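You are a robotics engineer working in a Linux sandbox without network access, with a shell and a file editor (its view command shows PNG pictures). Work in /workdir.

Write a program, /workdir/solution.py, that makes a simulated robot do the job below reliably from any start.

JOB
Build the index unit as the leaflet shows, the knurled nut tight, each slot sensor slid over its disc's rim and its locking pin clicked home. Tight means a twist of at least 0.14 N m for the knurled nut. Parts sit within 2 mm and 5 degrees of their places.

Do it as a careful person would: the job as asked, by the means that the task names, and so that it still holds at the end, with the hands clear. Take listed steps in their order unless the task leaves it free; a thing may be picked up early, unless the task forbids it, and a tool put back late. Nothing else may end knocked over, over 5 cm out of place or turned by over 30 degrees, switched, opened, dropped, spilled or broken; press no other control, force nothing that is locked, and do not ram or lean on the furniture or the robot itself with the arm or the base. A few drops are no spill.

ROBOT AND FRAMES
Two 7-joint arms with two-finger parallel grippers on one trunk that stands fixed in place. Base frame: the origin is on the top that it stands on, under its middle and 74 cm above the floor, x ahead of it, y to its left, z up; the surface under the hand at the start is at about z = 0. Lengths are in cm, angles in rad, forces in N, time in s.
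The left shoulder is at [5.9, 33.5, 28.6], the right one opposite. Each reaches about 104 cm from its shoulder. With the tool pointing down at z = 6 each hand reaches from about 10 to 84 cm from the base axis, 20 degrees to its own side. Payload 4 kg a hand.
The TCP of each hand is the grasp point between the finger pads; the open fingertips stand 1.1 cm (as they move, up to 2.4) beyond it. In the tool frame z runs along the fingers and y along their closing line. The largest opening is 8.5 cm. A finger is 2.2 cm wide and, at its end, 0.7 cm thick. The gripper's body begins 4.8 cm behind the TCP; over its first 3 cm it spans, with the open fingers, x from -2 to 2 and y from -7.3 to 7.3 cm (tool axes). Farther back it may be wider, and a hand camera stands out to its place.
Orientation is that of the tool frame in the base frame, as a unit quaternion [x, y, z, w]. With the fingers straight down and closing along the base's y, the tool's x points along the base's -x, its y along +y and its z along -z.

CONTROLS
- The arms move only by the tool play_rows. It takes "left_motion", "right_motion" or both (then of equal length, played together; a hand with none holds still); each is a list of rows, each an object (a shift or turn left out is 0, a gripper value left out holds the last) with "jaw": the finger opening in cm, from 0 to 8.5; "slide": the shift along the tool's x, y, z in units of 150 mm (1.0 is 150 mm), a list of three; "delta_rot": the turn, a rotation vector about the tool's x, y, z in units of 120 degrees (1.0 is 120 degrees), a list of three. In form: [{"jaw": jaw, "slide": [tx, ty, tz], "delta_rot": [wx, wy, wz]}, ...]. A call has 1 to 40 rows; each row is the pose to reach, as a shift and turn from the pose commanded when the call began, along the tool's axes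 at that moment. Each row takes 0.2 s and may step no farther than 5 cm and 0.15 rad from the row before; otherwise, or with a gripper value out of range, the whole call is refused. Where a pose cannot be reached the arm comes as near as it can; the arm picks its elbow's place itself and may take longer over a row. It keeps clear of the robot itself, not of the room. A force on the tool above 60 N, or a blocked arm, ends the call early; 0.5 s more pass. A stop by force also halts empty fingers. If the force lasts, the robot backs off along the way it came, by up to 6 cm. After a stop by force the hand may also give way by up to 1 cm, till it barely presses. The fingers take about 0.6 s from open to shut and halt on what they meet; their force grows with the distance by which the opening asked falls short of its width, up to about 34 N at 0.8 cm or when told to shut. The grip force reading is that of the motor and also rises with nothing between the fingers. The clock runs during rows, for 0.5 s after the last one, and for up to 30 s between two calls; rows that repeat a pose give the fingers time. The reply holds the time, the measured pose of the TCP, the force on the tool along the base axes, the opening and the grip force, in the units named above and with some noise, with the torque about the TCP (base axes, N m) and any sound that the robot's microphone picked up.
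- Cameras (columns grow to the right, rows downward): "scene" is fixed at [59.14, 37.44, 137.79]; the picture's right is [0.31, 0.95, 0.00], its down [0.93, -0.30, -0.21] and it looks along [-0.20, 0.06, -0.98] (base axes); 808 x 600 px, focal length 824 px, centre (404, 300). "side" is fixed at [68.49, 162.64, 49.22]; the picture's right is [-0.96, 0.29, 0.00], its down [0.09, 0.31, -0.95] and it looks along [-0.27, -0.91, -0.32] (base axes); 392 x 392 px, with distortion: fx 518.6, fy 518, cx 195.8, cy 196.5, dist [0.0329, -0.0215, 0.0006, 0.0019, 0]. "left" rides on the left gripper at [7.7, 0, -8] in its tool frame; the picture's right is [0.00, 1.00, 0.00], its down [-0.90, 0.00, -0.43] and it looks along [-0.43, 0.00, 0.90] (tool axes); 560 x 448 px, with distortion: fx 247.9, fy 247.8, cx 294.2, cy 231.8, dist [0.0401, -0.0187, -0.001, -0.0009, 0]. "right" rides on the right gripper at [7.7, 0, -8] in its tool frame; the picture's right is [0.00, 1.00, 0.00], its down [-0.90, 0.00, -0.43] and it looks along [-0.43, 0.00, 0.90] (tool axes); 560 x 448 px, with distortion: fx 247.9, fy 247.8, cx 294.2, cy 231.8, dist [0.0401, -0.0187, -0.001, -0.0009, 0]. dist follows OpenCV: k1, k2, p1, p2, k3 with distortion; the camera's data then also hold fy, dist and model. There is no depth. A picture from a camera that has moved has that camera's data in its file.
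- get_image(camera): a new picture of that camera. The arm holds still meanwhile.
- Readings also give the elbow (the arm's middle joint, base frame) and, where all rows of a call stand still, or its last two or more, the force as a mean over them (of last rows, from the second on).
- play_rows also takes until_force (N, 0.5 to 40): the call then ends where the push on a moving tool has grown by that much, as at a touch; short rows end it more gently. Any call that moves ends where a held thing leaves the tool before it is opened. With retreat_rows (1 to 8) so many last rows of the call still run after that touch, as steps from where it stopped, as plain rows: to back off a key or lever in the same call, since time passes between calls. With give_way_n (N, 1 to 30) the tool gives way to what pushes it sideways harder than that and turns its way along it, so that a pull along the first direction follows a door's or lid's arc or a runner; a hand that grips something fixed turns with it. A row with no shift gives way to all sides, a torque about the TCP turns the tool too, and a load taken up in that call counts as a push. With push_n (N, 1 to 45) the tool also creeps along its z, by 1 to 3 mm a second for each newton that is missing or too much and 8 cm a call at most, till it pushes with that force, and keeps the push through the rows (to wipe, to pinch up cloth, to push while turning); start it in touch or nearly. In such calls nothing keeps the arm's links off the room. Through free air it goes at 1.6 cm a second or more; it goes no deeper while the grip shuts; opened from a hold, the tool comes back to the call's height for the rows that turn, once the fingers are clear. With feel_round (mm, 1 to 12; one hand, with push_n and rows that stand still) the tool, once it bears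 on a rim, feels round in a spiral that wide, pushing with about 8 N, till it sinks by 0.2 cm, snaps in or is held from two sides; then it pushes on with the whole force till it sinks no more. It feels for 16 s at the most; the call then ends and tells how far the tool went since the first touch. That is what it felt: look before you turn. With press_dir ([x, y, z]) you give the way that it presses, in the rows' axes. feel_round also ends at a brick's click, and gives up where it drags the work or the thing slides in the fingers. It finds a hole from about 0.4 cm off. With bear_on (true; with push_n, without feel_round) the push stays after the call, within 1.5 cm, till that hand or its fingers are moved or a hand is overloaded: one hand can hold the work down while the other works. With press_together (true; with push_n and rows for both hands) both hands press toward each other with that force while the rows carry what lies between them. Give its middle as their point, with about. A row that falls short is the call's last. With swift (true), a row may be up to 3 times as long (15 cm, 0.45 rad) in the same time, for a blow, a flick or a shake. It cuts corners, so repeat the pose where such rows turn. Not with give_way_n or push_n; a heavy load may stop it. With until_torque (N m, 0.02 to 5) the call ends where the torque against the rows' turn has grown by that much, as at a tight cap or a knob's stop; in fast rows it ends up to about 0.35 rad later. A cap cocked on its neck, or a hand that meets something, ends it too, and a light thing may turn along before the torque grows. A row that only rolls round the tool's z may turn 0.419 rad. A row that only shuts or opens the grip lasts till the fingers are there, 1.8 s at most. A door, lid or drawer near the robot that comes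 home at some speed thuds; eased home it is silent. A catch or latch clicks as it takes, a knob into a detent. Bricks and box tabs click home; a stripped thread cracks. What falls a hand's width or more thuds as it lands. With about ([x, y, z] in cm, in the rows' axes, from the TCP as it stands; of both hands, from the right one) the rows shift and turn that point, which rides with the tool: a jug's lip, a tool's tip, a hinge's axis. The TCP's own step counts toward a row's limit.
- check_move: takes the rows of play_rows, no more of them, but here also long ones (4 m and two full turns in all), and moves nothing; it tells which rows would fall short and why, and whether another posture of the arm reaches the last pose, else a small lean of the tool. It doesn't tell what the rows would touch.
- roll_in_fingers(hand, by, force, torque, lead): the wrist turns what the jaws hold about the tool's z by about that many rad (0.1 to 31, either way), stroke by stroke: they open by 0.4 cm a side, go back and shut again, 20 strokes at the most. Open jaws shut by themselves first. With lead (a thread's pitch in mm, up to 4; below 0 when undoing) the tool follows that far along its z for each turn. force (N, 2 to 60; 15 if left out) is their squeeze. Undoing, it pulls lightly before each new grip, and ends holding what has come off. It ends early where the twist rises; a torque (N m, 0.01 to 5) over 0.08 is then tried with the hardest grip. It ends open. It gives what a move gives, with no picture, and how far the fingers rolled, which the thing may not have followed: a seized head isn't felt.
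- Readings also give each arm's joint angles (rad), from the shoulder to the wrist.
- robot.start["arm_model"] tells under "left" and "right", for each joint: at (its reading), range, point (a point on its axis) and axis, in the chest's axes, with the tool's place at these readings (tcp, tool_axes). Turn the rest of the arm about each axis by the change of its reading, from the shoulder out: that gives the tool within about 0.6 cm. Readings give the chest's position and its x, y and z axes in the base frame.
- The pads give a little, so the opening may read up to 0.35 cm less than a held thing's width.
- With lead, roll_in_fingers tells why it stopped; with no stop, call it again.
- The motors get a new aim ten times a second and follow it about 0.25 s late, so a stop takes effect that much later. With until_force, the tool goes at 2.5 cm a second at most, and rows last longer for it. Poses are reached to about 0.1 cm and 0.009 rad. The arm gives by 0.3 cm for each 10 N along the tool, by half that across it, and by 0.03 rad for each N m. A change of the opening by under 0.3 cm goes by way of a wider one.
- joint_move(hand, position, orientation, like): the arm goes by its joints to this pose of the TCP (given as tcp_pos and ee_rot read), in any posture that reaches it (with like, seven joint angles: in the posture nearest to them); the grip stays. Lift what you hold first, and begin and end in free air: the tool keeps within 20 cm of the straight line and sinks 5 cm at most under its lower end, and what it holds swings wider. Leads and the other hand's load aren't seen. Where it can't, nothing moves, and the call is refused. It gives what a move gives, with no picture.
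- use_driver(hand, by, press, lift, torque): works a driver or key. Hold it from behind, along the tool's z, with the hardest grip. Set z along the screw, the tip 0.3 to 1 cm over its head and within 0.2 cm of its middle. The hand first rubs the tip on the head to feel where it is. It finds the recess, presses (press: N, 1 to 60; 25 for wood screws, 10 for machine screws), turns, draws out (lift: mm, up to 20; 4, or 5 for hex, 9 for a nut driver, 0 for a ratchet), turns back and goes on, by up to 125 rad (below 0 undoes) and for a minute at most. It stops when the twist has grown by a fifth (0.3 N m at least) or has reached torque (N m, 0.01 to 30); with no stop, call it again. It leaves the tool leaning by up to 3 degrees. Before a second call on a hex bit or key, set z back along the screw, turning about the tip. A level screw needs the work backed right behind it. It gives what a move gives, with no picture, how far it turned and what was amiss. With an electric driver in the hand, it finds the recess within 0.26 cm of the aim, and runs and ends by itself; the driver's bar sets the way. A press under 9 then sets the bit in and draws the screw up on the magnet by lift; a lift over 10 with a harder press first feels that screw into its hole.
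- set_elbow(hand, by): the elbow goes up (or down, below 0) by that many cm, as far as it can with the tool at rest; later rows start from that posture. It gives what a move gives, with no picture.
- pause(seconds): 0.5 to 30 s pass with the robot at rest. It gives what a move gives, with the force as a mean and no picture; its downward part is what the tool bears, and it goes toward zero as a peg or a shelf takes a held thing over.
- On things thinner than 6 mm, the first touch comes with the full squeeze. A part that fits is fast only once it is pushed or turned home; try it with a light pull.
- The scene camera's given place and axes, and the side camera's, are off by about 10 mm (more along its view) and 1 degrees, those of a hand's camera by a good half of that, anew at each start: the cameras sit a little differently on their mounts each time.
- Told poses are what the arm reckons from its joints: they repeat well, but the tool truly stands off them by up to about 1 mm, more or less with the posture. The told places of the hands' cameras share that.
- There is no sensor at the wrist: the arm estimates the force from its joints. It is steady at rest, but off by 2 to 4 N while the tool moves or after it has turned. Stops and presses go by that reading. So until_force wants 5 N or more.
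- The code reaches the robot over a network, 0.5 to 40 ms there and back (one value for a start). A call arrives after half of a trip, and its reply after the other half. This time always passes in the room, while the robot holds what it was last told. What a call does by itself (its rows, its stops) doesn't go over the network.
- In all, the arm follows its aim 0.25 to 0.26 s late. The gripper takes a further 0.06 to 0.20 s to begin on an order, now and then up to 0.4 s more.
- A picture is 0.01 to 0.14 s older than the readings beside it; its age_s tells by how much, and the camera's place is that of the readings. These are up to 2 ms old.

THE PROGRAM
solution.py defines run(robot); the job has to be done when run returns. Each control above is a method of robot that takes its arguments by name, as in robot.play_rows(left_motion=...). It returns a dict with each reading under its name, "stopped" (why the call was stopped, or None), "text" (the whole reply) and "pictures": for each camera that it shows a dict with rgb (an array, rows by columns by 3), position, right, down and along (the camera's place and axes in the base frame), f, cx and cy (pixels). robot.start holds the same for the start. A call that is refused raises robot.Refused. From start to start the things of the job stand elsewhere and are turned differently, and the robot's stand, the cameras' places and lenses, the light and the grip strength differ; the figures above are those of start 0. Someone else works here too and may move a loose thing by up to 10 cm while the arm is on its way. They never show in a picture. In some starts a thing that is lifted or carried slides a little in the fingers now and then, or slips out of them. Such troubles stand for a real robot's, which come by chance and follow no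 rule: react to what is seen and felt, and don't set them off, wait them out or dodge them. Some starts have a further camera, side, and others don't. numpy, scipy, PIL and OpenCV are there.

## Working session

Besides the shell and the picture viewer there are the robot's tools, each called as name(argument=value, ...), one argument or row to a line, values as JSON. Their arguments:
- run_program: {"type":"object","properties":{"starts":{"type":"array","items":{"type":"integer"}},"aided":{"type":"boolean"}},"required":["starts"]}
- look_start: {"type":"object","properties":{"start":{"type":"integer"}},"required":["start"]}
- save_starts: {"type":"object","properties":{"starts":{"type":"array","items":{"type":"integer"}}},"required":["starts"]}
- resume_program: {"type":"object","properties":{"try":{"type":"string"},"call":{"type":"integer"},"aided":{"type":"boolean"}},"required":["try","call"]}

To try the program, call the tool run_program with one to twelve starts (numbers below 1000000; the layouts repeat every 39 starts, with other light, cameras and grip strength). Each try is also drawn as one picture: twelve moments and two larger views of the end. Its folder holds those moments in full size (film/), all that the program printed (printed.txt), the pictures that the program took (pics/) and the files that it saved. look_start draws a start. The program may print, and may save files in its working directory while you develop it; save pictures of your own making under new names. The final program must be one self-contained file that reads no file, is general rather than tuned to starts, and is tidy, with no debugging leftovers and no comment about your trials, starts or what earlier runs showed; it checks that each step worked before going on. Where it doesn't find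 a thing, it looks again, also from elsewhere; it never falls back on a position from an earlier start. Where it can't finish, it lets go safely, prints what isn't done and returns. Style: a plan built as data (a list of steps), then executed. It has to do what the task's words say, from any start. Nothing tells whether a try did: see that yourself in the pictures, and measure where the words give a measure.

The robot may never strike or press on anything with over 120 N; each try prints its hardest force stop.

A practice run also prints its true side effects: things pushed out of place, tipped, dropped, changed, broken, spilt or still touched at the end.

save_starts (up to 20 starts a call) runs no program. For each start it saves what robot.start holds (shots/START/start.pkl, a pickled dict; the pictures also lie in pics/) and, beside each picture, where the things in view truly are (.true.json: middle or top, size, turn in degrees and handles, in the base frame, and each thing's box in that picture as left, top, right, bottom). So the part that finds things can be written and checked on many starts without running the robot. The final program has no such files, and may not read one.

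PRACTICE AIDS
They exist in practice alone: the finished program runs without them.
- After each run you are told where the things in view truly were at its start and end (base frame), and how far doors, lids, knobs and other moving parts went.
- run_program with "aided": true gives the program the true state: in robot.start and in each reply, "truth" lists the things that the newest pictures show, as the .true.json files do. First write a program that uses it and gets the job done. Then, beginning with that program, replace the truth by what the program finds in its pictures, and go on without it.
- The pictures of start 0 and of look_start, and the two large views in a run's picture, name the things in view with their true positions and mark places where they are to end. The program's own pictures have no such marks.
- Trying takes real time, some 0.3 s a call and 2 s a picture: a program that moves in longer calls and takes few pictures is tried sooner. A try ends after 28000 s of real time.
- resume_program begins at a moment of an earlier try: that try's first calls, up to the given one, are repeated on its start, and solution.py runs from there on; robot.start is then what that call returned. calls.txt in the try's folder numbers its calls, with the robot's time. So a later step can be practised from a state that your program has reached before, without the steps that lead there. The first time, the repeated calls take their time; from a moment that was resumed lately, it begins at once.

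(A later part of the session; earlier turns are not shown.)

```bash
cd /workdir && wc -l src/*.py && cat src/10_geometry.py src/20_shapes.py
```

```text
   82 src/10_geometry.py
   86 src/20_shapes.py
   50 src/25_things.py
   41 src/28_hand.py
  263 src/30_vision.py
   68 src/40_chain.py
   74 src/50_arm.py
  128 src/60_bench.py
  368 src/70_job.py
 1160 total
from functools import lru_cache
from typing import NamedTuple

import cv2
import numpy as np
from scipy.optimize import least_squares
from scipy.spatial.transform import Rotation


# ---------------------------------------------------------------- geometry

def pose(x=0.0, y=0.0, z=0.0, yaw=0.0, pitch=0.0, roll=0.0):
    """A 4 x 4 pose: turned about z, then about its own y and x."""
    yaw, pitch, roll = np.radians([yaw, pitch, roll])
    return twist([x, y, z, 0, 0, yaw]) @ twist([0, 0, 0, 0, pitch, 0]) @ twist([0, 0, 0, roll, 0, 0])


def shift(vector):
    matrix = np.eye(4)
    matrix[:len(vector), 3] = vector
    return matrix


def raised(frame, height):
    return shift([0, 0, height]) @ frame


def twist(vector):
    """The pose for a shift and a rotation vector (rad), six numbers in all."""
    matrix = shift(vector[:3])
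    matrix[:3, :3] = cv2.Rodrigues(np.array(vector[3:], float))[0]
    return matrix


def untwist(frame):
    return np.r_[frame[:3, 3], Rotation.from_matrix(frame[:3, :3]).as_rotvec()]


def inverse(frame):
    return np.linalg.inv(frame)


def apply(frame, points):
    return np.asarray(points) @ frame[:3, :3].T + frame[:3, 3]


def heading(vector):
    return np.degrees(np.arctan2(vector[1], vector[0]))


def lean(frame):
    return np.degrees(np.arccos(np.clip(frame[2, 2], -1, 1)))


def wrap(angle, period=360):
    return (angle + period / 2) % period - period / 2


def tool_pose(point, yaw, tilt=0.0):
    """Fingers down and the camera looking toward yaw; tilt swings the fingers that way too."""
    return pose(*point, yaw, 180 - tilt)


def grid(*axes):
    return np.stack(np.meshgrid(*axes, indexing='ij'), -1).reshape(-1, len(axes))


def at_height(points, height):
    return np.c_[points, np.full(len(points), height)]


def unit(angles):
    return np.stack([np.cos(angles), np.sin(angles)], -1)


def turned(frame, centre, angle):
    """The frame after a turn about the upright line through centre."""
    return pose(*centre[:3], angle) @ shift(-centre[:3]) @ frame


def apart(frame, other):
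    return np.linalg.norm(frame[:3, 3] - other[:3, 3])


# ------------------------------------------------------------------ shapes

def circle(radius, x=0.0, y=0.0, flat=None):
    """A round polygon; flat cuts it off that far from its middle, on the -y side."""
    cut = np.arccos(flat / radius) if flat else np.pi / 32
    angles = np.linspace(cut, 2 * np.pi - cut, 32)
    return np.c_[x + radius * np.sin(angles), y - radius * np.cos(angles)]


def box(xs, ys):
    (left, right), (front, back) = sorted(xs), sorted(ys)
    return np.array([[left, front], [right, front], [right, back], [left, back]], float)


class Prism:
    """An upright prism over a convex polygon; with no height, a hole or mark on a face."""

    def __init__(self, corners, low, high=None, paint=None):
        self.corners, self.paint = corners, paint
        self.solid = high is not None
        self.low, self.high = low, high if self.solid else low
        sides = np.roll(corners, -1, 0) - corners
        lengths = np.linalg.norm(sides, axis=1)
        sides /= lengths[:, None]
        self.normals = sides[:, ::-1] * [1, -1]
        self.offsets = np.sum(self.normals * corners, 1)
        self.sharp = np.sum(sides * np.roll(sides, 1, 0), 1) < 0.9
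        self.spacing = 0.08 * np.sqrt(lengths.sum())
        run = np.arange(self.spacing / 2, lengths.sum(), self.spacing)
        side = np.searchsorted(np.cumsum(lengths), run)
        self.rim = corners[side] + sides[side] * (run - (np.cumsum(lengths) - lengths)[side])[:, None]
        self.rim_ways = sides[side]
        self.middle = np.r_[self.rim.mean(0), (self.low + self.high) / 2]
        self.face = at_height(self.rim - self.spacing * self.normals[side], max(self.middle[2], self.high - 0.3))

    def edges(self, eye):
        """Points on the edges and the silhouette, and the way that each edge runs."""
        levels = {self.low, self.high}
        facing = self.normals @ eye[:2] > self.offsets
        posts = self.corners[self.sharp | (facing != np.roll(facing, 1))]
        heights = np.arange(self.low + self.spacing / 2, self.high, self.spacing)
        points = [at_height(self.rim, z) for z in levels] + [at_height(posts, z) for z in heights]
        ways = [at_height(self.rim_ways, 0)] * len(levels) + [at_height(0 * posts, 1)] * len(heights)
        return np.hstack([np.vstack(points), np.vstack(ways)])

    def hides(self, points, eye):
        normals = np.vstack([at_height(self.normals, 0), [0, 0, 1], [0, 0, -1]])
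        room = np.r_[self.offsets, self.high, -self.low] - 0.01 - points @ normals.T
        rate = (eye - points) @ normals.T + 1e-9
        share = room / rate
        return np.where(rate < 0, share, 0).max(1) < np.where(rate > 0, share, 1).min(1)

    def distance(self, points):
        beside = (points[:, :2] @ self.normals.T - self.offsets).max(1)
        beyond = np.maximum(points[:, 2] - self.high, self.low - points[:, 2])
        return np.where(np.minimum(beside, beyond) > 0, np.hypot(beside, beyond), np.maximum(beside, beyond))


class Shape:
    """A body made of prisms. It is looked for by the first painted one.

    turns: how many headings it takes to tell it from afar; falls: the ways that it can lie."""

    def __init__(self, *prisms, turns=1, falls=()):
        self.prisms = prisms
        self.painted = [prism for prism in prisms if prism.paint]
        self.rests = [(np.eye(4), turns)] + [(fall, 48) for fall in falls]
        self.solids = [prism for prism in prisms if prism.solid]
        self.points = np.vstack([at_height(prism.rim[::2], z) for prism in self.solids for z in (prism.low, prism.high)])
        self.height = self.points[:, 2].max()

    def hides(self, points, eye):
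        return np.any([prism.hides(points, eye) for prism in self.solids], 0)

    def outline(self, eye):
        edges = np.vstack([prism.edges(eye) for prism in self.prisms])
        return np.hsplit(edges[~self.hides(edges[:, :3], eye)], 2)

    def distance(self, points):
        """How far the points are from the body; beyond 3 cm, just that."""
        near = np.all((points > self.points.min(0) - 3) & (points < self.points.max(0) + 3), 1)
        distances = np.full(len(points), 3.0)
        distances[near] = np.min([prism.distance(points[near]) for prism in self.solids], 0)
        return distances
```

```bash
cd /workdir && cat src/25_things.py src/28_hand.py src/30_vision.py
```

```text
def slot(angle, width, inner):
    corners = at_height(box([inner, 2.73], [-width / 2, width / 2]), 0)
    return apply(pose(yaw=angle), corners)[:, :2]


def disc(paint, *cuts):
    return Shape(Prism(circle(2.74), 0, 0.2, paint), Prism(circle(1.2), 0.2, 1.1),
                 Prism(D_BORE, 1.1), *[Prism(cut, 0.2) for cut in cuts])


def sensor(paint, top):
    """About the foot of its post; the fork points to -x."""
    prong = box([-1.55, -0.75], [-0.4, 0.4])
    return Shape(Prism(box([-0.75, 0.45], [-1, 1]), top - 1.75, top, paint),
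                 Prism(box([-0.45, 0.45], [-1, 1]), 1, top - 1.75),
                 Prism(box([-0.45, 3.55], [-1, 1]), 0, 1, paint), Prism(circle(0.3, 2.37), 1),
                 Prism(prong, top - 1.45, top - 1.1), Prism(prong, top - 0.55, top - 0.2),
                 turns=60, falls=[pose(z=1, roll=90), pose(z=1, roll=-90)])


D_BORE = circle(0.61, flat=0.49)
PLATE = Shape(
    Prism(circle(2.3), 1.2, 2.45, 'dark'), Prism(box([-9.76, 9.76], [-3.58, 3.58]), 0, 1.2),
    Prism(circle(1.65), 2.45), Prism(box([-2.6, 2.6], [-3.37, -2.7]), 1.2, paint='gold'),
    *[Prism(circle(0.35, *at), 1.27) for at in grid([-8.8, 8.8], [-2.7, 2.7])],
    *[Prism(circle(0.3, x), 1.2) for x in (-6.08, 6.08)],
    *[Prism(box([2.7 * x, 3.28 * x], [-1.42, 1.42]), 1.2, 1.6) for x in (-1, 1)],
    *[Prism(box([3.28 * x, 9.36 * x], [1.05 * y, 1.42 * y]), 1.2, 1.42) for x, y in grid([-1, 1], [-1, 1])],
    turns=120)
BOARD = Shape(Prism(circle(0.6), 2.2, paint='dark'), Prism(box([-2.1, 10.9], [-2.8, 2.8]), 0, 2.2),
              Prism(circle(0.3, 5), 2.2), Prism(circle(0.3, 8.8), 2.2), turns=120)
BEARING = Shape(Prism(circle(1.33), 1.6, paint='red'), Prism(circle(1.58), 0, 1.6),
                Prism(circle(0.86), 1.6), Prism(circle(0.66), 1.6))
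SHAFT = Shape(Prism(circle(1.1), 1.5, 2.3, 'steel'), Prism(circle(0.6), 0, 1.5),
              Prism(circle(0.6, flat=0.44), 2.3, 7.0), Prism(circle(0.39), 7.0, 8.05, 'steel'), Prism(circle(0.3), 8.2),
              falls=[pose(z=1.34, pitch=96)])
PULLEY = Shape(Prism(circle(2), 0, 1.8, 'gold'), Prism(D_BORE, 1.8))
SLOTTED_DISC = disc('steel', *[slot(angle, 0.2, 2.27) for angle in range(0, 360, 30)])
SPACER = Shape(Prism(circle(1), 0.06, 0.94, 'red'), Prism(circle(0.63), 0.94))
HOME_DISC = disc('black', slot(-90, 0.75, 2.1))
NUT = Shape(Prism(circle(1.28), 0.3, 1.4, 'gold'), Prism(circle(0.4), 1.4), Prism(circle(0.8), 0, 0.3))
TALL_SENSOR, SHORT_SENSOR = sensor('orange', 7.75), sensor('blue', 5.65)
PIN = Shape(Prism(circle(0.75), 1.95, 3.58, 'green'), Prism(circle(0.28), 0, 1.95), falls=[pose(z=0.66, pitch=88)])
LEAFLET = Shape(Prism(box([-21, 21], [0, 29.7]), -0.05, 0), Prism(box([-10.1, 10.1], [0.8, 26.6]), 0),
                Prism(box([-20.2, 20.2], [9.4, 18]), 0))
EASEL = Shape(Prism(box([-21.2, 21.2], [-0.6, 30]), -10, 0.1))
ARM_BASE = Shape(Prism(circle(5.4)[::4], -1, 34))
TRUNK = Shape(Prism(circle(6.5, 0.5)[::4], -1, 10), Prism(box([-9, 9], [-4, 4]), 9, 14), Prism(circle(3)[::4], 10, 80))


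# -------------------------------------------------------------------- hand

def fingertip(jaw):
    """How far the fingertips stand beyond the TCP; they swing on links."""
    return np.sqrt(5.75 ** 2 - (jaw / 2 - 0.55) ** 2) - 3.33


def section(xs, ys, z):
    return at_height(grid(xs, ys), z)


def fingers(jaw):
    """Both fingers in the tool's frame, as blocks of eight corners."""
    inner, tip = jaw / 2, fingertip(jaw)
    profile = [(1.1, inner, inner + 0.75, tip), (1.1, inner, inner + 1.4, tip - 3.75),
               (1.95, inner + 0.3, inner + 3.1, tip - 5.3), (2, jaw / 4, 6.8, -6.4)]
    return [np.vstack([section([-x, x], [side * near, side * far], z) for x, near, far, z in ends])
            for side in (-1, 1) for ends in zip(profile, profile[1:])]


def block(xs, ys, zs):
    return grid(zs, xs, ys)[:, [1, 2, 0]]


PALM = block([-2.2, 2.2], [-6.8, 6.8], [-6.9, -10])
HOUSINGS = [block([-3.8, 3.8], [-4.2, 4.2], [-7.8, -36]), block([3.5, 10.6], [-2, 2], [-7.6, -12.5]),
            block([-6.3, 0], [-3, 3], [-9.5, -14]), block([0, 8.5], [-4.5, 4.5], [-15, -19])]


@lru_cache
def hand_points(jaw):
    """Points that fill the hand, each with the distance that it is to keep from things."""
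    filled = []
    for corners in fingers(jaw) + [PALM] + HOUSINGS:
        spacing = min(0.3 + 0.12 * (fingertip(jaw) - corners[:, 2].mean()), 2)
        shares = [np.linspace([1, 0], [0, 1], int(size / spacing) + 2) for size in np.ptp(corners, axis=0)[[2, 0, 1]]]
        filled.append(np.einsum('ai,bj,ck,ijkd', *shares, corners.reshape(2, 2, 2, 3)).reshape(-1, 3))
    points = np.vstack(filled)
    return np.c_[points, np.minimum(0.03 + 0.08 * (fingertip(jaw) - points[:, 2]), 1.5)]


# ------------------------------------------------------------------ vision

TOLD_MOUNT = pose(7.7, 0, -8, pitch=-25.46) @ pose(yaw=90)
TABLE_COLOUR = np.array([172, 166, 150])
STAY = np.zeros((1, 3))


class Camera(NamedTuple):
    """The hand camera's place on the tool, its colour gains, and a margin round the fingers (px)."""
    mount: np.ndarray = TOLD_MOUNT
    gains: np.ndarray = np.ones(3)
    margin: int = 20


def ramp(values, zero, one):
    return np.clip((values - zero) / (one - zero), 0, 1)


def blur(image, sigma):
    return cv2.GaussianBlur(image, (0, 0), sigma)


def sample(image, pixels, interpolation=cv2.INTER_LINEAR):
    """The image's values at an array of pixels; zero outside it."""
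    count = pixels.size // 2
    table = np.resize(np.float32(pixels), (count // 64 + 1, 64, 2))
    values = cv2.remap(image, table, None, interpolation).reshape(-1, *image.shape[2:])
    return values[:count].reshape(*pixels.shape[:-1], *image.shape[2:])


def paint_maps(image, scale):
    """For each paint, how much each pixel looks like it, from 0 to 1; scale is in px per cm."""
    hue, saturation, value = cv2.split(cv2.cvtColor(image, cv2.COLOR_RGB2HSV))
    coarse = cv2.resize(image, None, fx=1 / scale, fy=1 / scale, interpolation=cv2.INTER_AREA)
    around = cv2.resize(cv2.medianBlur(cv2.convertScaleAbs(coarse), 11), image.shape[1::-1])

    def tint(middle, width, pale):
        return ramp(np.abs(wrap(hue - middle)), width + 6, width) * ramp(saturation, pale, pale + 0.15)

    return dict(red=tint(355, 15, 0.2), orange=tint(23, 8, 0.4), gold=tint(48, 10, 0.25),
                green=tint(130, 35, 0.25), blue=tint(218, 15, 0.4), dark=ramp(value, 130, 80),
                black=ramp(value, 70, 45),
                steel=ramp(np.abs(image - around).max(2), 5, 30) * ramp(saturation, 0.4, 0.25) * ramp(value, 35, 55))


def edge_field(image):
    """Squared gradients with their angle doubled, so that both polarities add up."""
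    image = blur(image, 0.6)
    across, down = cv2.Scharr(image, -1, 1, 0) / 32, cv2.Scharr(image, -1, 0, 1) / 32
    return np.dstack([np.mean(across ** 2 - down ** 2, 2), np.mean(2 * across * down, 2)])


class View:
    """A picture of the hand's camera, and where the tool stood for it."""

    FAINT_EDGE = 12

    def __init__(self, picture, tool, jaw, camera):
        self.picture, self.tool, self.jaw, self.camera = picture, tool, jaw, tool @ camera.mount
        image = np.float32(picture['rgb'] * camera.gains)
        self.paints = paint_maps(image, picture['f'] / max(self.camera[2, 3], 10))
        self.edges = edge_field(image)
        self.clear_edges = self.edges / (np.linalg.norm(self.edges, axis=2)[..., None] + self.FAINT_EDGE)
        self.open = np.ones(picture['rgb'].shape[:2], np.uint8)
        for corners in fingers(jaw) + [PALM]:
            cv2.fillConvexPoly(self.open, cv2.convexHull(np.int32(self.pixels(tool, corners))), 0)
        self.open = cv2.erode(self.open, None, iterations=camera.margin)

    def project(self, points):
        """Pixels of points that are given in the camera's frame."""
        lens = self.picture
        k1, k2, p1, p2, k3 = lens.get('dist', [0] * 5)
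        x, y = np.moveaxis(points[..., :2] / np.maximum(points[..., 2:], 1), -1, 0)
        square = np.minimum(x * x + y * y, 2.5)
        gain = 1 + square * (k1 + square * (k2 + square * k3)) + 2 * (p1 * y + p2 * x)
        return np.stack([lens['cx'] + lens['f'] * (x * gain + p2 * square),
                         lens['cy'] + lens.get('fy', lens['f']) * (y * gain + p1 * square)], -1)

    def pixels(self, frame, points):
        return self.project(apply(inverse(self.camera) @ frame, points))

    def sees(self, points, blockers=()):
        seen = sample(self.open, self.pixels(np.eye(4), points), cv2.INTER_NEAREST) > 0
        for shape, frame in blockers:
            seen[seen] = ~shape.hides(apply(inverse(frame), points[seen]), (inverse(frame) @ self.camera)[:3, 3])
        return seen

    def outline(self, shape, frame, blockers=()):
        """The shape's edge points in view, their pixels and the edges' normals in the picture."""
        points, ways = shape.outline((inverse(frame) @ self.camera)[:3, 3])
        seen = self.sees(apply(frame, points), blockers)
        pixels = self.pixels(frame, points[seen])
        runs = self.pixels(frame, points[seen] + 0.01 * ways[seen]) - pixels
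        return points[seen], pixels, np.arctan2(runs[:, 0], -runs[:, 1])

    def find_edges(self, pixels, normals, reach):
        """How far along each normal the picture's edge lies, and how clear it is."""
        steps = np.linspace(-reach, reach, 21)
        around = pixels[:, None] + steps[:, None] * unit(normals)[:, None]
        energy = np.sum(sample(self.edges, around, cv2.INTER_CUBIC) * unit(2 * normals)[:, None], 2)
        before, here, after = energy[:, :-2], energy[:, 1:-1], energy[:, 2:]
        peaks = np.where((here > before) & (here > after) & (here > 0), here, 0)
        best = np.argmax(peaks ** 0.25 * np.exp(-(steps[1:-1] / reach) ** 2), 1)
        before, here, after, peak = [table[np.arange(len(best)), best] for table in (before, here, after, peaks)]
        nudge = np.clip((after - before) / (2 * np.maximum(2 * here - before - after, 1e-6)), -1, 1)
        return steps[best + 1] + nudge * reach / 10, peak / (peak + self.FAINT_EDGE)


def edge_scores(shape, frame, views, moves=STAY, blockers=()):
    """The share of the outline that the pictures bear out, for each small move of the shape."""
    total, count = np.zeros(len(moves)), 5
    for view in views:
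        points, _, normals = view.outline(shape, frame, blockers)
        pixels = view.pixels(np.eye(4), apply(frame, points) + moves[:, None])
        total += np.sum(sample(view.clear_edges, pixels) * unit(2 * normals), (1, 2))
        count += len(points)
    return total / count


def paint_scores(shape, frame, views, moves=STAY, blockers=()):
    """How well the shape's painted faces show their paints, for each small move of the shape."""
    product = 1
    for prism in shape.painted:
        total, count, face = np.zeros(len(moves)), 1, apply(frame, prism.face)
        for view in views:
            seen = face[view.sees(face, blockers)]
            total += sample(view.paints[prism.paint], view.pixels(np.eye(4), seen + moves[:, None])).sum(1)
            count += len(seen)
        product *= total / count
    return product ** (1 / len(shape.painted))


def adjust(shape, views, placing, spread, reaches=(4, 2.5, 1.5), blockers=()):
    """Fit the numbers in placing(numbers, view), the shape's pose, to the pictures' edges."""
    spread = np.array(spread, float)
    scaled = np.zeros(len(spread))
    for reach in reaches:
        matches = []
        for view in views:
            points, pixels, normals = view.outline(shape, placing(scaled * spread, view), blockers)
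            if len(points):
                offsets, weights = view.find_edges(pixels, normals, reach)
                matches.append((view, points, unit(normals), np.sum(pixels * unit(normals), 1) + offsets, weights))

        def misfits(trial):
            rows = [trial]
            for view, points, normals, targets, weights in matches:
                error = np.sum(view.pixels(placing(trial * spread, view), points) * normals, 1) - targets
                rows.append(weights * error / np.sqrt(1 + (3 * error / reach) ** 2))
            return np.concatenate(rows)

        scaled = least_squares(misfits, scaled, method='lm', max_nfev=12 * len(spread)).x
    return scaled * spread


def paint_from_above(paint, points, views, blockers):
    total, weight = 0, 0.3
    for view in views:
        seen = view.sees(points, blockers) / (1 + np.sum((points - view.camera[:3, 3]) ** 2, 1) / 50 ** 2)
        total += seen * sample(view.paints[paint], view.pixels(np.eye(4), points))
        weight += seen
    return np.float32(total / weight)


def spots(prisms, rest, views, area, blockers):
    """Places where the pictures agree on round patches like these prisms, the clearest first."""
    step = 0.4
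    axes = [np.arange(low, high, step) for low, high in area]
    layers = [grid(*axes, apply(rest, prism.middle)[2:]) for prism in prisms]
    image = np.min([paint_from_above(prisms[0].paint, layer, views, blockers) for layer in layers], 0)
    sigma = 0.75 * prisms[0].offsets.mean() / step
    image = blur(image.reshape(len(axes[0]), -1), sigma)
    xx, xy, yy = [cv2.Sobel(image, -1, 2 - down, down) for down in range(3)]
    patch = -(xx + yy + 0.7 * np.hypot(xx - yy, 2 * xy)) * sigma ** 2 / 4
    peaks = np.flatnonzero((patch == cv2.dilate(patch, None, iterations=2)) & (patch > 0.05))
    return layers[0][peaks[np.argsort(-patch.flat[peaks])]]


def nearest_views(views, point, blockers):
    seeing = [view for view in views if view.sees(point[None], blockers)[0]]
    return sorted(seeing, key=lambda view: np.linalg.norm(view.camera[:3, 3] - point))[:4]


def settle(shape, frame, views, blockers=(), reaches=(2.5, 1.5), rise=0.05):
    """The frame, shifted and turned on the table till it fits the pictures best."""
    def placing(numbers, view=None):
        return pose(*frame[:3, 3] + numbers[:3], numbers[3]) @ shift(-frame[:3, 3]) @ frame

    return placing(adjust(shape, views, placing, [0.5, 0.5, rise, 4], reaches, blockers))


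def likeness(shape, frame, views, blockers=()):
    return (edge_scores(shape, frame, views, STAY, blockers) * paint_scores(shape, frame, views, STAY, blockers) ** 0.5)[0]


def best_fit(shape, frames, moves, views, blockers=()):
    scores = np.array([edge_scores(shape, frame, views, moves, blockers) for frame in frames])
    frame, move = np.unravel_index(scores.argmax(), scores.shape)
    return shift(moves[move]) @ frames[frame]


def sightings(shape, views, area, known):
    """Where the shape may rest in that area, apart from the known things: (likeness, frame), the best first."""
    moves = grid(*[np.linspace(-0.8, 0.8, 9)] * 2, [0])
    blockers = [(other, frame) for other, frame in known if other in (EASEL, ARM_BASE, TRUNK)]
    found = []
    for rest, turns in shape.rests:
        free = [spot for spot in spots(shape.painted[:1 if turns > 1 else None], rest, views, area, blockers)
                if all(other.distance(apply(inverse(frame), [spot]))[0] > 0.8 for other, frame in known)]
        for spot in free[:8 if turns > 1 else 24]:
            near = nearest_views(views, spot, blockers)
            about_spot = shift(-apply(rest, shape.painted[0].middle)) @ rest
            frames = np.array([pose(*spot, 360 * turn / turns) @ about_spot for turn in range(turns)])
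            paints = np.array([paint_scores(shape, frame, near[:3], moves[::2]).max() for frame in frames])
            if paints.max() > 0.15:
                frame = best_fit(shape, frames[paints > 0.75 * paints.max()], moves, near[:3], blockers)
                frame = settle(shape, frame, near, blockers)
                found.append((likeness(shape, frame, near, blockers) * (0.7 if lean(rest) else 1), frame))
    return sorted(found, key=lambda sighting: -sighting[0])


def find_leaflet(views, plate):
    """The leaflet leans somewhere behind the plate and roughly faces it."""
    frames = [plate @ pose(0, 18, 0.4, yaw, roll=60) for yaw in np.arange(-35, 35, 0.7)]
    near = nearest_views(views, apply(plate, [0, 22, 10]), ())
    frame = best_fit(LEAFLET, frames, np.outer(np.arange(-12, 15, 0.25), plate[:3, 1]), near)
    frame = best_fit(LEAFLET, [frame], np.outer(np.arange(-25, 25, 0.2), frame[:3, 0]), near)
    frame = settle(LEAFLET, frame, near)
    return edge_scores(LEAFLET, frame, near)[0], frame


def calibrate(views, plate):
    """From pictures of the plate: the camera's true place on the hand, and the plate's frame."""
    spread = np.array([0.6, 0.6, 1, 0.01, 0.01, 0.01, 2, 2, 0.05, 3])
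    moves = grid(*[np.linspace(-2.5, 2.5, 25)] * 2, [0])
    marks = grid([-2, 2], [-2, 2], [1.2])
    views = [view for view in views if view.sees(apply(plate, marks)).all()]
    fits = {}
    for view in views:
        frame = best_fit(PLATE, [plate @ pose(z=z, yaw=yaw) for z, yaw in grid([-1, 0, 1], [-2, 0, 2])], moves, [view])
        frame = settle(PLATE, frame, [view], rise=1)
        if edge_scores(PLATE, frame, [view])[0] > 0.5:
            fits[view] = view.pixels(frame, marks)

    def placing(numbers, view):
        return view.camera @ inverse(view.tool @ TOLD_MOUNT @ twist(numbers[:6])) @ plate @ pose(*numbers[6:])

    def misfits(numbers):
        errors = [view.pixels(placing(numbers, view), marks) - pixels for view, pixels in fits.items()]
        return np.r_[np.ravel(errors), numbers / spread]

    rough = least_squares(misfits, 0 * spread, x_scale=spread, loss='soft_l1').x
    fine = rough + adjust(PLATE, views, lambda numbers, view: placing(rough + numbers, view), spread, (3, 2, 1.5))
    table = apply(plate, at_height(circle(11), 0))
    colours = [sample(view.picture['rgb'], view.pixels(np.eye(4), table))[view.sees(table)] for view in views]
    gains = TABLE_COLOUR / np.median(np.vstack(colours), 0)
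    return Camera(TOLD_MOUNT @ twist(fine[:6]), gains, 3), plate @ pose(*fine[6:])


def held_pose(shape, hold, view):
    return hold
```

```bash
cd /workdir && cat src/40_chain.py src/50_arm.py src/60_bench.py
```

```text
# -------------------------------------------------------------- kinematics

class Chain:
    """Forward and inverse kinematics of one arm, from the model that the robot tells."""

    LIMIT_MARGINS = np.array([0.1, 0.1, 0.1, 0.04, 0.1, 0.05, 0.3])

    def __init__(self, start, side):
        model = start['arm_model'][side]
        chest = shift(start['chest position'])
        chest[:3, :3] = np.transpose(start['chest axes'])
        tool = shift(model['tcp'])
        tool[:3, :3] = Rotation.from_matrix(np.transpose(model['tool_axes'])).as_matrix()
        self.tool = chest @ tool
        self.at = np.array(model['at'])
        self.axes = np.array(model['axis']) @ chest[:3, :3].T
        self.points = apply(chest, model['point'])
        self.low = np.array(model['range'])[:, 0] + self.LIMIT_MARGINS
        self.high = np.array(model['range'])[:, 1] - self.LIMIT_MARGINS
        self.shoulder = np.r_[self.points[0, :2], self.points[1, 2]]
        ends = [self.shoulder, self.points[3], self.points[5], self.tool[:3, 3]]
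        self.upper, self.fore, self.hand = np.linalg.norm(np.diff(ends, axis=0), axis=1)

    def forward(self, joints):
        """The tool's pose and its Jacobian."""
        moved, axes, points = np.eye(4), [], []
        for axis, point, angle in zip(self.axes, self.points, joints - self.at):
            axes.append(moved[:3, :3] @ axis)
            points.append(apply(moved, point))
            moved = moved @ twist(np.r_[point, axis * angle]) @ shift(-point)
        tool = moved @ self.tool
        return tool, np.hstack([np.cross(axes, tool[:3, 3] - points), axes]).T

    def wrist(self, tool):
        return tool[:3, 3] - self.hand * tool[:3, 2] - self.shoulder

    def elbow_bend(self, tool):
        span = np.sum(self.wrist(tool) ** 2) - self.upper ** 2 - self.fore ** 2
        return np.arccos(np.clip(span / (2 * self.upper * self.fore), -1, 1))

    def spans(self, tool):
        return 0.3 < self.elbow_bend(tool) < self.high[3]

    def solve(self, goal):
        """Joint angles for a tool pose, elbow up and wrist unflipped; None if there are none."""
        if not self.spans(goal):
            return None
        wrist, bend = self.wrist(goal), self.elbow_bend(goal)
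        reach = np.hypot(*wrist[:2])
        upper = np.arctan2(reach, wrist[2]) - np.arctan2(
            self.fore * np.sin(bend), self.upper + self.fore * np.cos(bend))
        fingers = np.pi - np.arctan2(goal[:2, 2] @ wrist[:2] / reach, -goal[2, 2])
        swing = np.radians(heading(wrist)) * self.axes[0, 2]
        joints = np.array([swing, upper, 0, bend, 0, fingers - upper - bend, 0])
        joints[6] = np.radians(heading((inverse(self.forward(joints)[0]) @ goal)[:, 0]))
        scale = np.array([1, 1, 1, 30, 30, 30])
        for _ in range(25):
            joints = np.clip(joints, self.low, self.high)
            tool, jacobian = self.forward(joints)
            error = np.r_[goal[:3, 3] - tool[:3, 3], untwist(goal @ inverse(tool))[3:]] * scale
            if np.linalg.norm(error) < 0.05:
                return joints
            free = jacobian * scale[:, None] * ((joints > self.low) & (joints < self.high))
            step = free.T @ np.linalg.solve(free @ free.T + 4 * np.eye(6), error)
            joints = joints + step / max(1, np.abs(step).max() / 0.3)
        return None


# --------------------------------------------------------------------- arm

class Trouble(Exception):
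    """Something did not go as planned."""


class Arm:
    """One arm. It keeps its aim, the pose last commanded, since rows count from there."""

    def __init__(self, robot, side):
        self.robot, self.side, self.chain = robot, side, Chain(robot.start, side)
        self.reply = robot.start
        self.aim = self.tool()

    def reading(self, name):
        return self.reply[f'{self.side}_{name}']

    def tool(self):
        return twist(np.r_[self.reading('tcp_pos'), Rotation.from_quat(self.reading('ee_rot')).as_rotvec()])

    def jaw(self):
        return self.reading('gripper_width')

    def call(self, control, goal, **arguments):
        """Runs a control that is to end at goal; tells whether it ran to its end."""
        try:
            self.reply = control(**arguments)
        except self.robot.Refused as refusal:
            raise Trouble(f'a move was refused: {refusal}') from refusal
        short = any('out of reach' in key for key in self.reply)
        self.aim = self.tool() if short or self.reply['stopped'] else goal
        if short:
            raise Trouble('the arm fell short of a pose')
        return not self.reply['stopped']

    def play(self, poses, jaw=None, **stops):
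        """Goes through the poses; tells whether it got to the last."""
        for first in range(0, len(poses), 20):
            part = poses[first:first + 20]
            steps = [untwist(inverse(self.aim) @ goal) for goal in part]
            rows = [dict(slide=list(step[:3] / 15), delta_rot=list(step[3:] / np.radians(120))) for step in steps]
            if jaw is not None:
                rows[0]['jaw'] = float(jaw)
            if not self.call(self.robot.play_rows, part[-1], **{f'{self.side}_motion': rows}, **stops):
                return False
        return True

    def line(self, goal, pace=2.0, **options):
        step = untwist(inverse(self.aim) @ goal)
        count = int(max(np.linalg.norm(step[:3]) / pace, np.linalg.norm(step[3:]) / 0.1)) + 1
        return self.play([self.aim @ twist(step * (row + 1) / count) for row in range(count)], **options)

    def turn(self, centre, angle, sink=0.0, pace=8.0, **options):
        """Turns about the upright line through centre, sinking as a screw does."""
        shares = np.linspace(0, 1, int(abs(angle) / pace) + 2)[1:]
        return self.play([raised(turned(self.aim, centre, angle * s), -sink * s) for s in shares], **options)

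    def grip(self, jaw):
        self.play([self.aim], jaw)

    def swing(self, joints, goal=None):
        goal = self.chain.forward(joints)[0] if goal is None else goal
        turn = Rotation.from_matrix(goal[:3, :3]).as_quat()
        return self.call(self.robot.joint_move, goal, hand=self.side, position=list(goal[:3, 3]),
                         orientation=list(turn), like=list(joints))

    def view(self, camera):
        picture = self.robot.get_image(camera=self.side)['pictures'][self.side]
        axes = Rotation.from_matrix(np.c_[picture['right'], picture['down'], picture['along']])
        tool = twist(np.r_[self.reading('tcp_pos'), axes.as_rotvec()])
        tool[:3, :3] = tool[:3, :3] @ TOLD_MOUNT[:3, :3].T
        return View(picture, tool, self.jaw(), camera)


# ------------------------------------------------------------------- bench

TABLE = [(-8, 80), (-8, 85)]
# Where the hand stands to look over the table: bearing and distance from its shoulder.
SURVEY = [(55, 48), (25, 48), (-5, 48), (-35, 40), (-70, 30), (-115, 23), (-30, 24), (15, 24), (55, 24)]
SURVEY_HEIGHT = 33
# Looks at the plate that calibrate the camera: yaw from the wrist's middle, tilt, sight, distance.
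CALIBRATION = [(130, 0, 10, 24), (130, -30, 28, 19), (60, 25, 5, 19), (45, 0, 25, 18), (0, -30, 28, 19),
               (0, 25, 5, 19), (-45, 0, 0, 18), (-60, 25, 5, 19), (-130, -30, 28, 19), (-130, 0, 25, 18)]


def around(frame, reach):
    return [(middle - reach, middle + reach) for middle in frame[:2, 3]]


class Bench:
    """What stands on the table, and how the working arm looks at it and gets round it."""

    def __init__(self, arm):
        self.arm, self.chain = arm, arm.chain
        self.camera = Camera()
        x, y, _ = arm.chain.shoulder
        self.things = {'left base': (ARM_BASE, pose(x, y)), 'right base': (ARM_BASE, pose(x, -y)),
                       'trunk': (TRUNK, pose())}
        self.load = np.zeros((0, 4))

    def frame(self, name):
        return self.things[name][1]

    def others(self, name):
        return [thing for other, thing in self.things.items() if other != name]

    def easy_yaw(self, point):
        """The hand's yaw at that point with the wrist in the middle of its range."""
        return heading(self.chain.shoulder - point[:3])

    def crowding(self, tool, jaw, floor=0.0):
        """Zero where the hand and its load have ample room, infinite where they have none."""
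        points, margins = np.hsplit(np.vstack([hand_points(round(jaw, 1)), self.load]), [3])
        gaps = [shape.distance(apply(inverse(frame) @ tool, points)) for shape, frame in self.things.values()]
        gaps = (np.array(gaps + [apply(tool, points)[:, 2] - floor]) - margins.T).min(1)
        return np.inf if gaps.min() < 0 else np.sum(np.maximum(1 - gaps, 0) ** 2)

    def strain(self, tool, jaw, heights=(0,)):
        """How awkward it is to hold the hand there and at those heights above; infinite if it can't be."""
        poses = [raised(tool, height) for height in heights]
        if not all(map(self.chain.spans, poses)):
            return np.inf
        crowding = max(self.crowding(goal, jaw) for goal in poses)
        joints = None if np.isinf(crowding) or self.chain.solve(poses[-1]) is None else self.chain.solve(tool)
        return np.inf if joints is None else 3 * crowding + 0.05 * joints[6] ** 2

    def travel(self, goal):
        """Goes up, over and down to goal, as low as the way is free."""
        start, jaw = self.arm.aim, self.arm.jaw()
        for height in range(0, 50, 3):
            ends = [raised(end, max(0, height - end[2, 3])) for end in (start, goal)]
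            first, last = map(self.chain.solve, ends)
            if first is None or last is None:
                continue
            way = np.linspace(first, last, int(np.abs((last - first) * [40, 40, 20, 30, 15, 15, 6]).max()) + 2)
            floor = 9 if apart(*ends) > 12 else 1
            if all(self.crowding(self.chain.forward(joints)[0], jaw, floor) < 0.5 for joints in way):
                stops = [(way[len(way) // 2], None)] * int(abs(last[0] - first[0]) > 1.3) + [(last, ends[1])]
                if not ((height <= start[2, 3] or self.arm.line(ends[0]))
                        and all(self.arm.swing(*stop) for stop in stops)
                        and (height <= goal[2, 3] or self.arm.line(goal))):
                    raise Trouble(f'the arm was stopped on its way: {self.arm.reply["stopped"]}')
                return
        raise Trouble('there is no free way')

    def view(self):
        return self.arm.view(self.camera)

    def view_from(self, tool):
        self.travel(tool)
        return self.view()

    def vantage(self, point, yaw, tilt, sight, distance):
        """The tool's pose that has the point that far from the camera, sight degrees toward the fingers."""
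        seen = shift(self.camera.mount[:3, 3]) @ pose(pitch=-sight) @ pose(z=distance)
        return tool_pose(point, self.easy_yaw(point) + yaw, tilt) @ shift(-seen[:3, 3])

    def can_stand(self, tool):
        return all(self.strain(tool, jaw, (0, 3, 8)) < 1.2 for jaw in (2.5, 5.4, self.arm.jaw()))

    def view_over(self, point, distance, wanted_yaw=0):
        """A picture from about straight above the point."""
        yaws = sorted(range(-150, 151, 30), key=lambda yaw: abs(yaw - wanted_yaw))
        for extra, tilt, yaw in grid([0, 3, 7, 12], [0, 12, -20, 25, -35], yaws):
            tool = self.vantage(point, yaw, tilt, np.clip(5 - tilt, -5, 30), distance + extra)
            if self.can_stand(tool):
                return self.view_from(tool)
        raise Trouble('there is no room to look')

    def survey(self):
        views = []
        for bearing, distance in SURVEY:
            place = apply(pose(*self.chain.shoulder[:2], SURVEY_HEIGHT, bearing), [distance, 0, 0])
            views.append(self.view_from(tool_pose(place, bearing - 90)))
        return views

    def learn(self, views, plate, survey):
        """Calibrates on these views of the plate, then finds the leaflet; gives the survey, corrected."""
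        self.camera, plate = calibrate(views, plate)
        survey = [View(view.picture, view.tool, view.jaw, self.camera) for view in survey]
        score, leaflet = find_leaflet(survey, plate)
        if score < 0.3:
            raise Trouble('the leaflet was not made out')
        self.things.update(plate=(PLATE, plate), leaflet=(EASEL, leaflet))
        return survey

    def get_bearings(self, parts):
        """Finds the plate, calibrates the camera on it and notes where all else stands."""
        survey = self.survey()
        found = sightings(PLATE, survey, TABLE, self.others('plate'))
        if not found or found[0][0] < 0.12:
            raise Trouble('the plate was not found')
        self.learn(survey, found[0][1], survey)
        tools = [self.vantage(self.frame('plate')[:3, 3], *look) for look in CALIBRATION]
        close = [self.view_from(tool) for tool in tools if self.can_stand(tool)]
        survey = self.learn(close + survey, self.frame('plate'), survey)
        for name, shape in [('board', BOARD)] + [(part.name, part.shape) for part in parts]:
            self.things.pop(name, None)
            for _, frame in sightings(shape, survey, TABLE, self.others(name))[:1]:
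                self.things[name] = shape, frame
```

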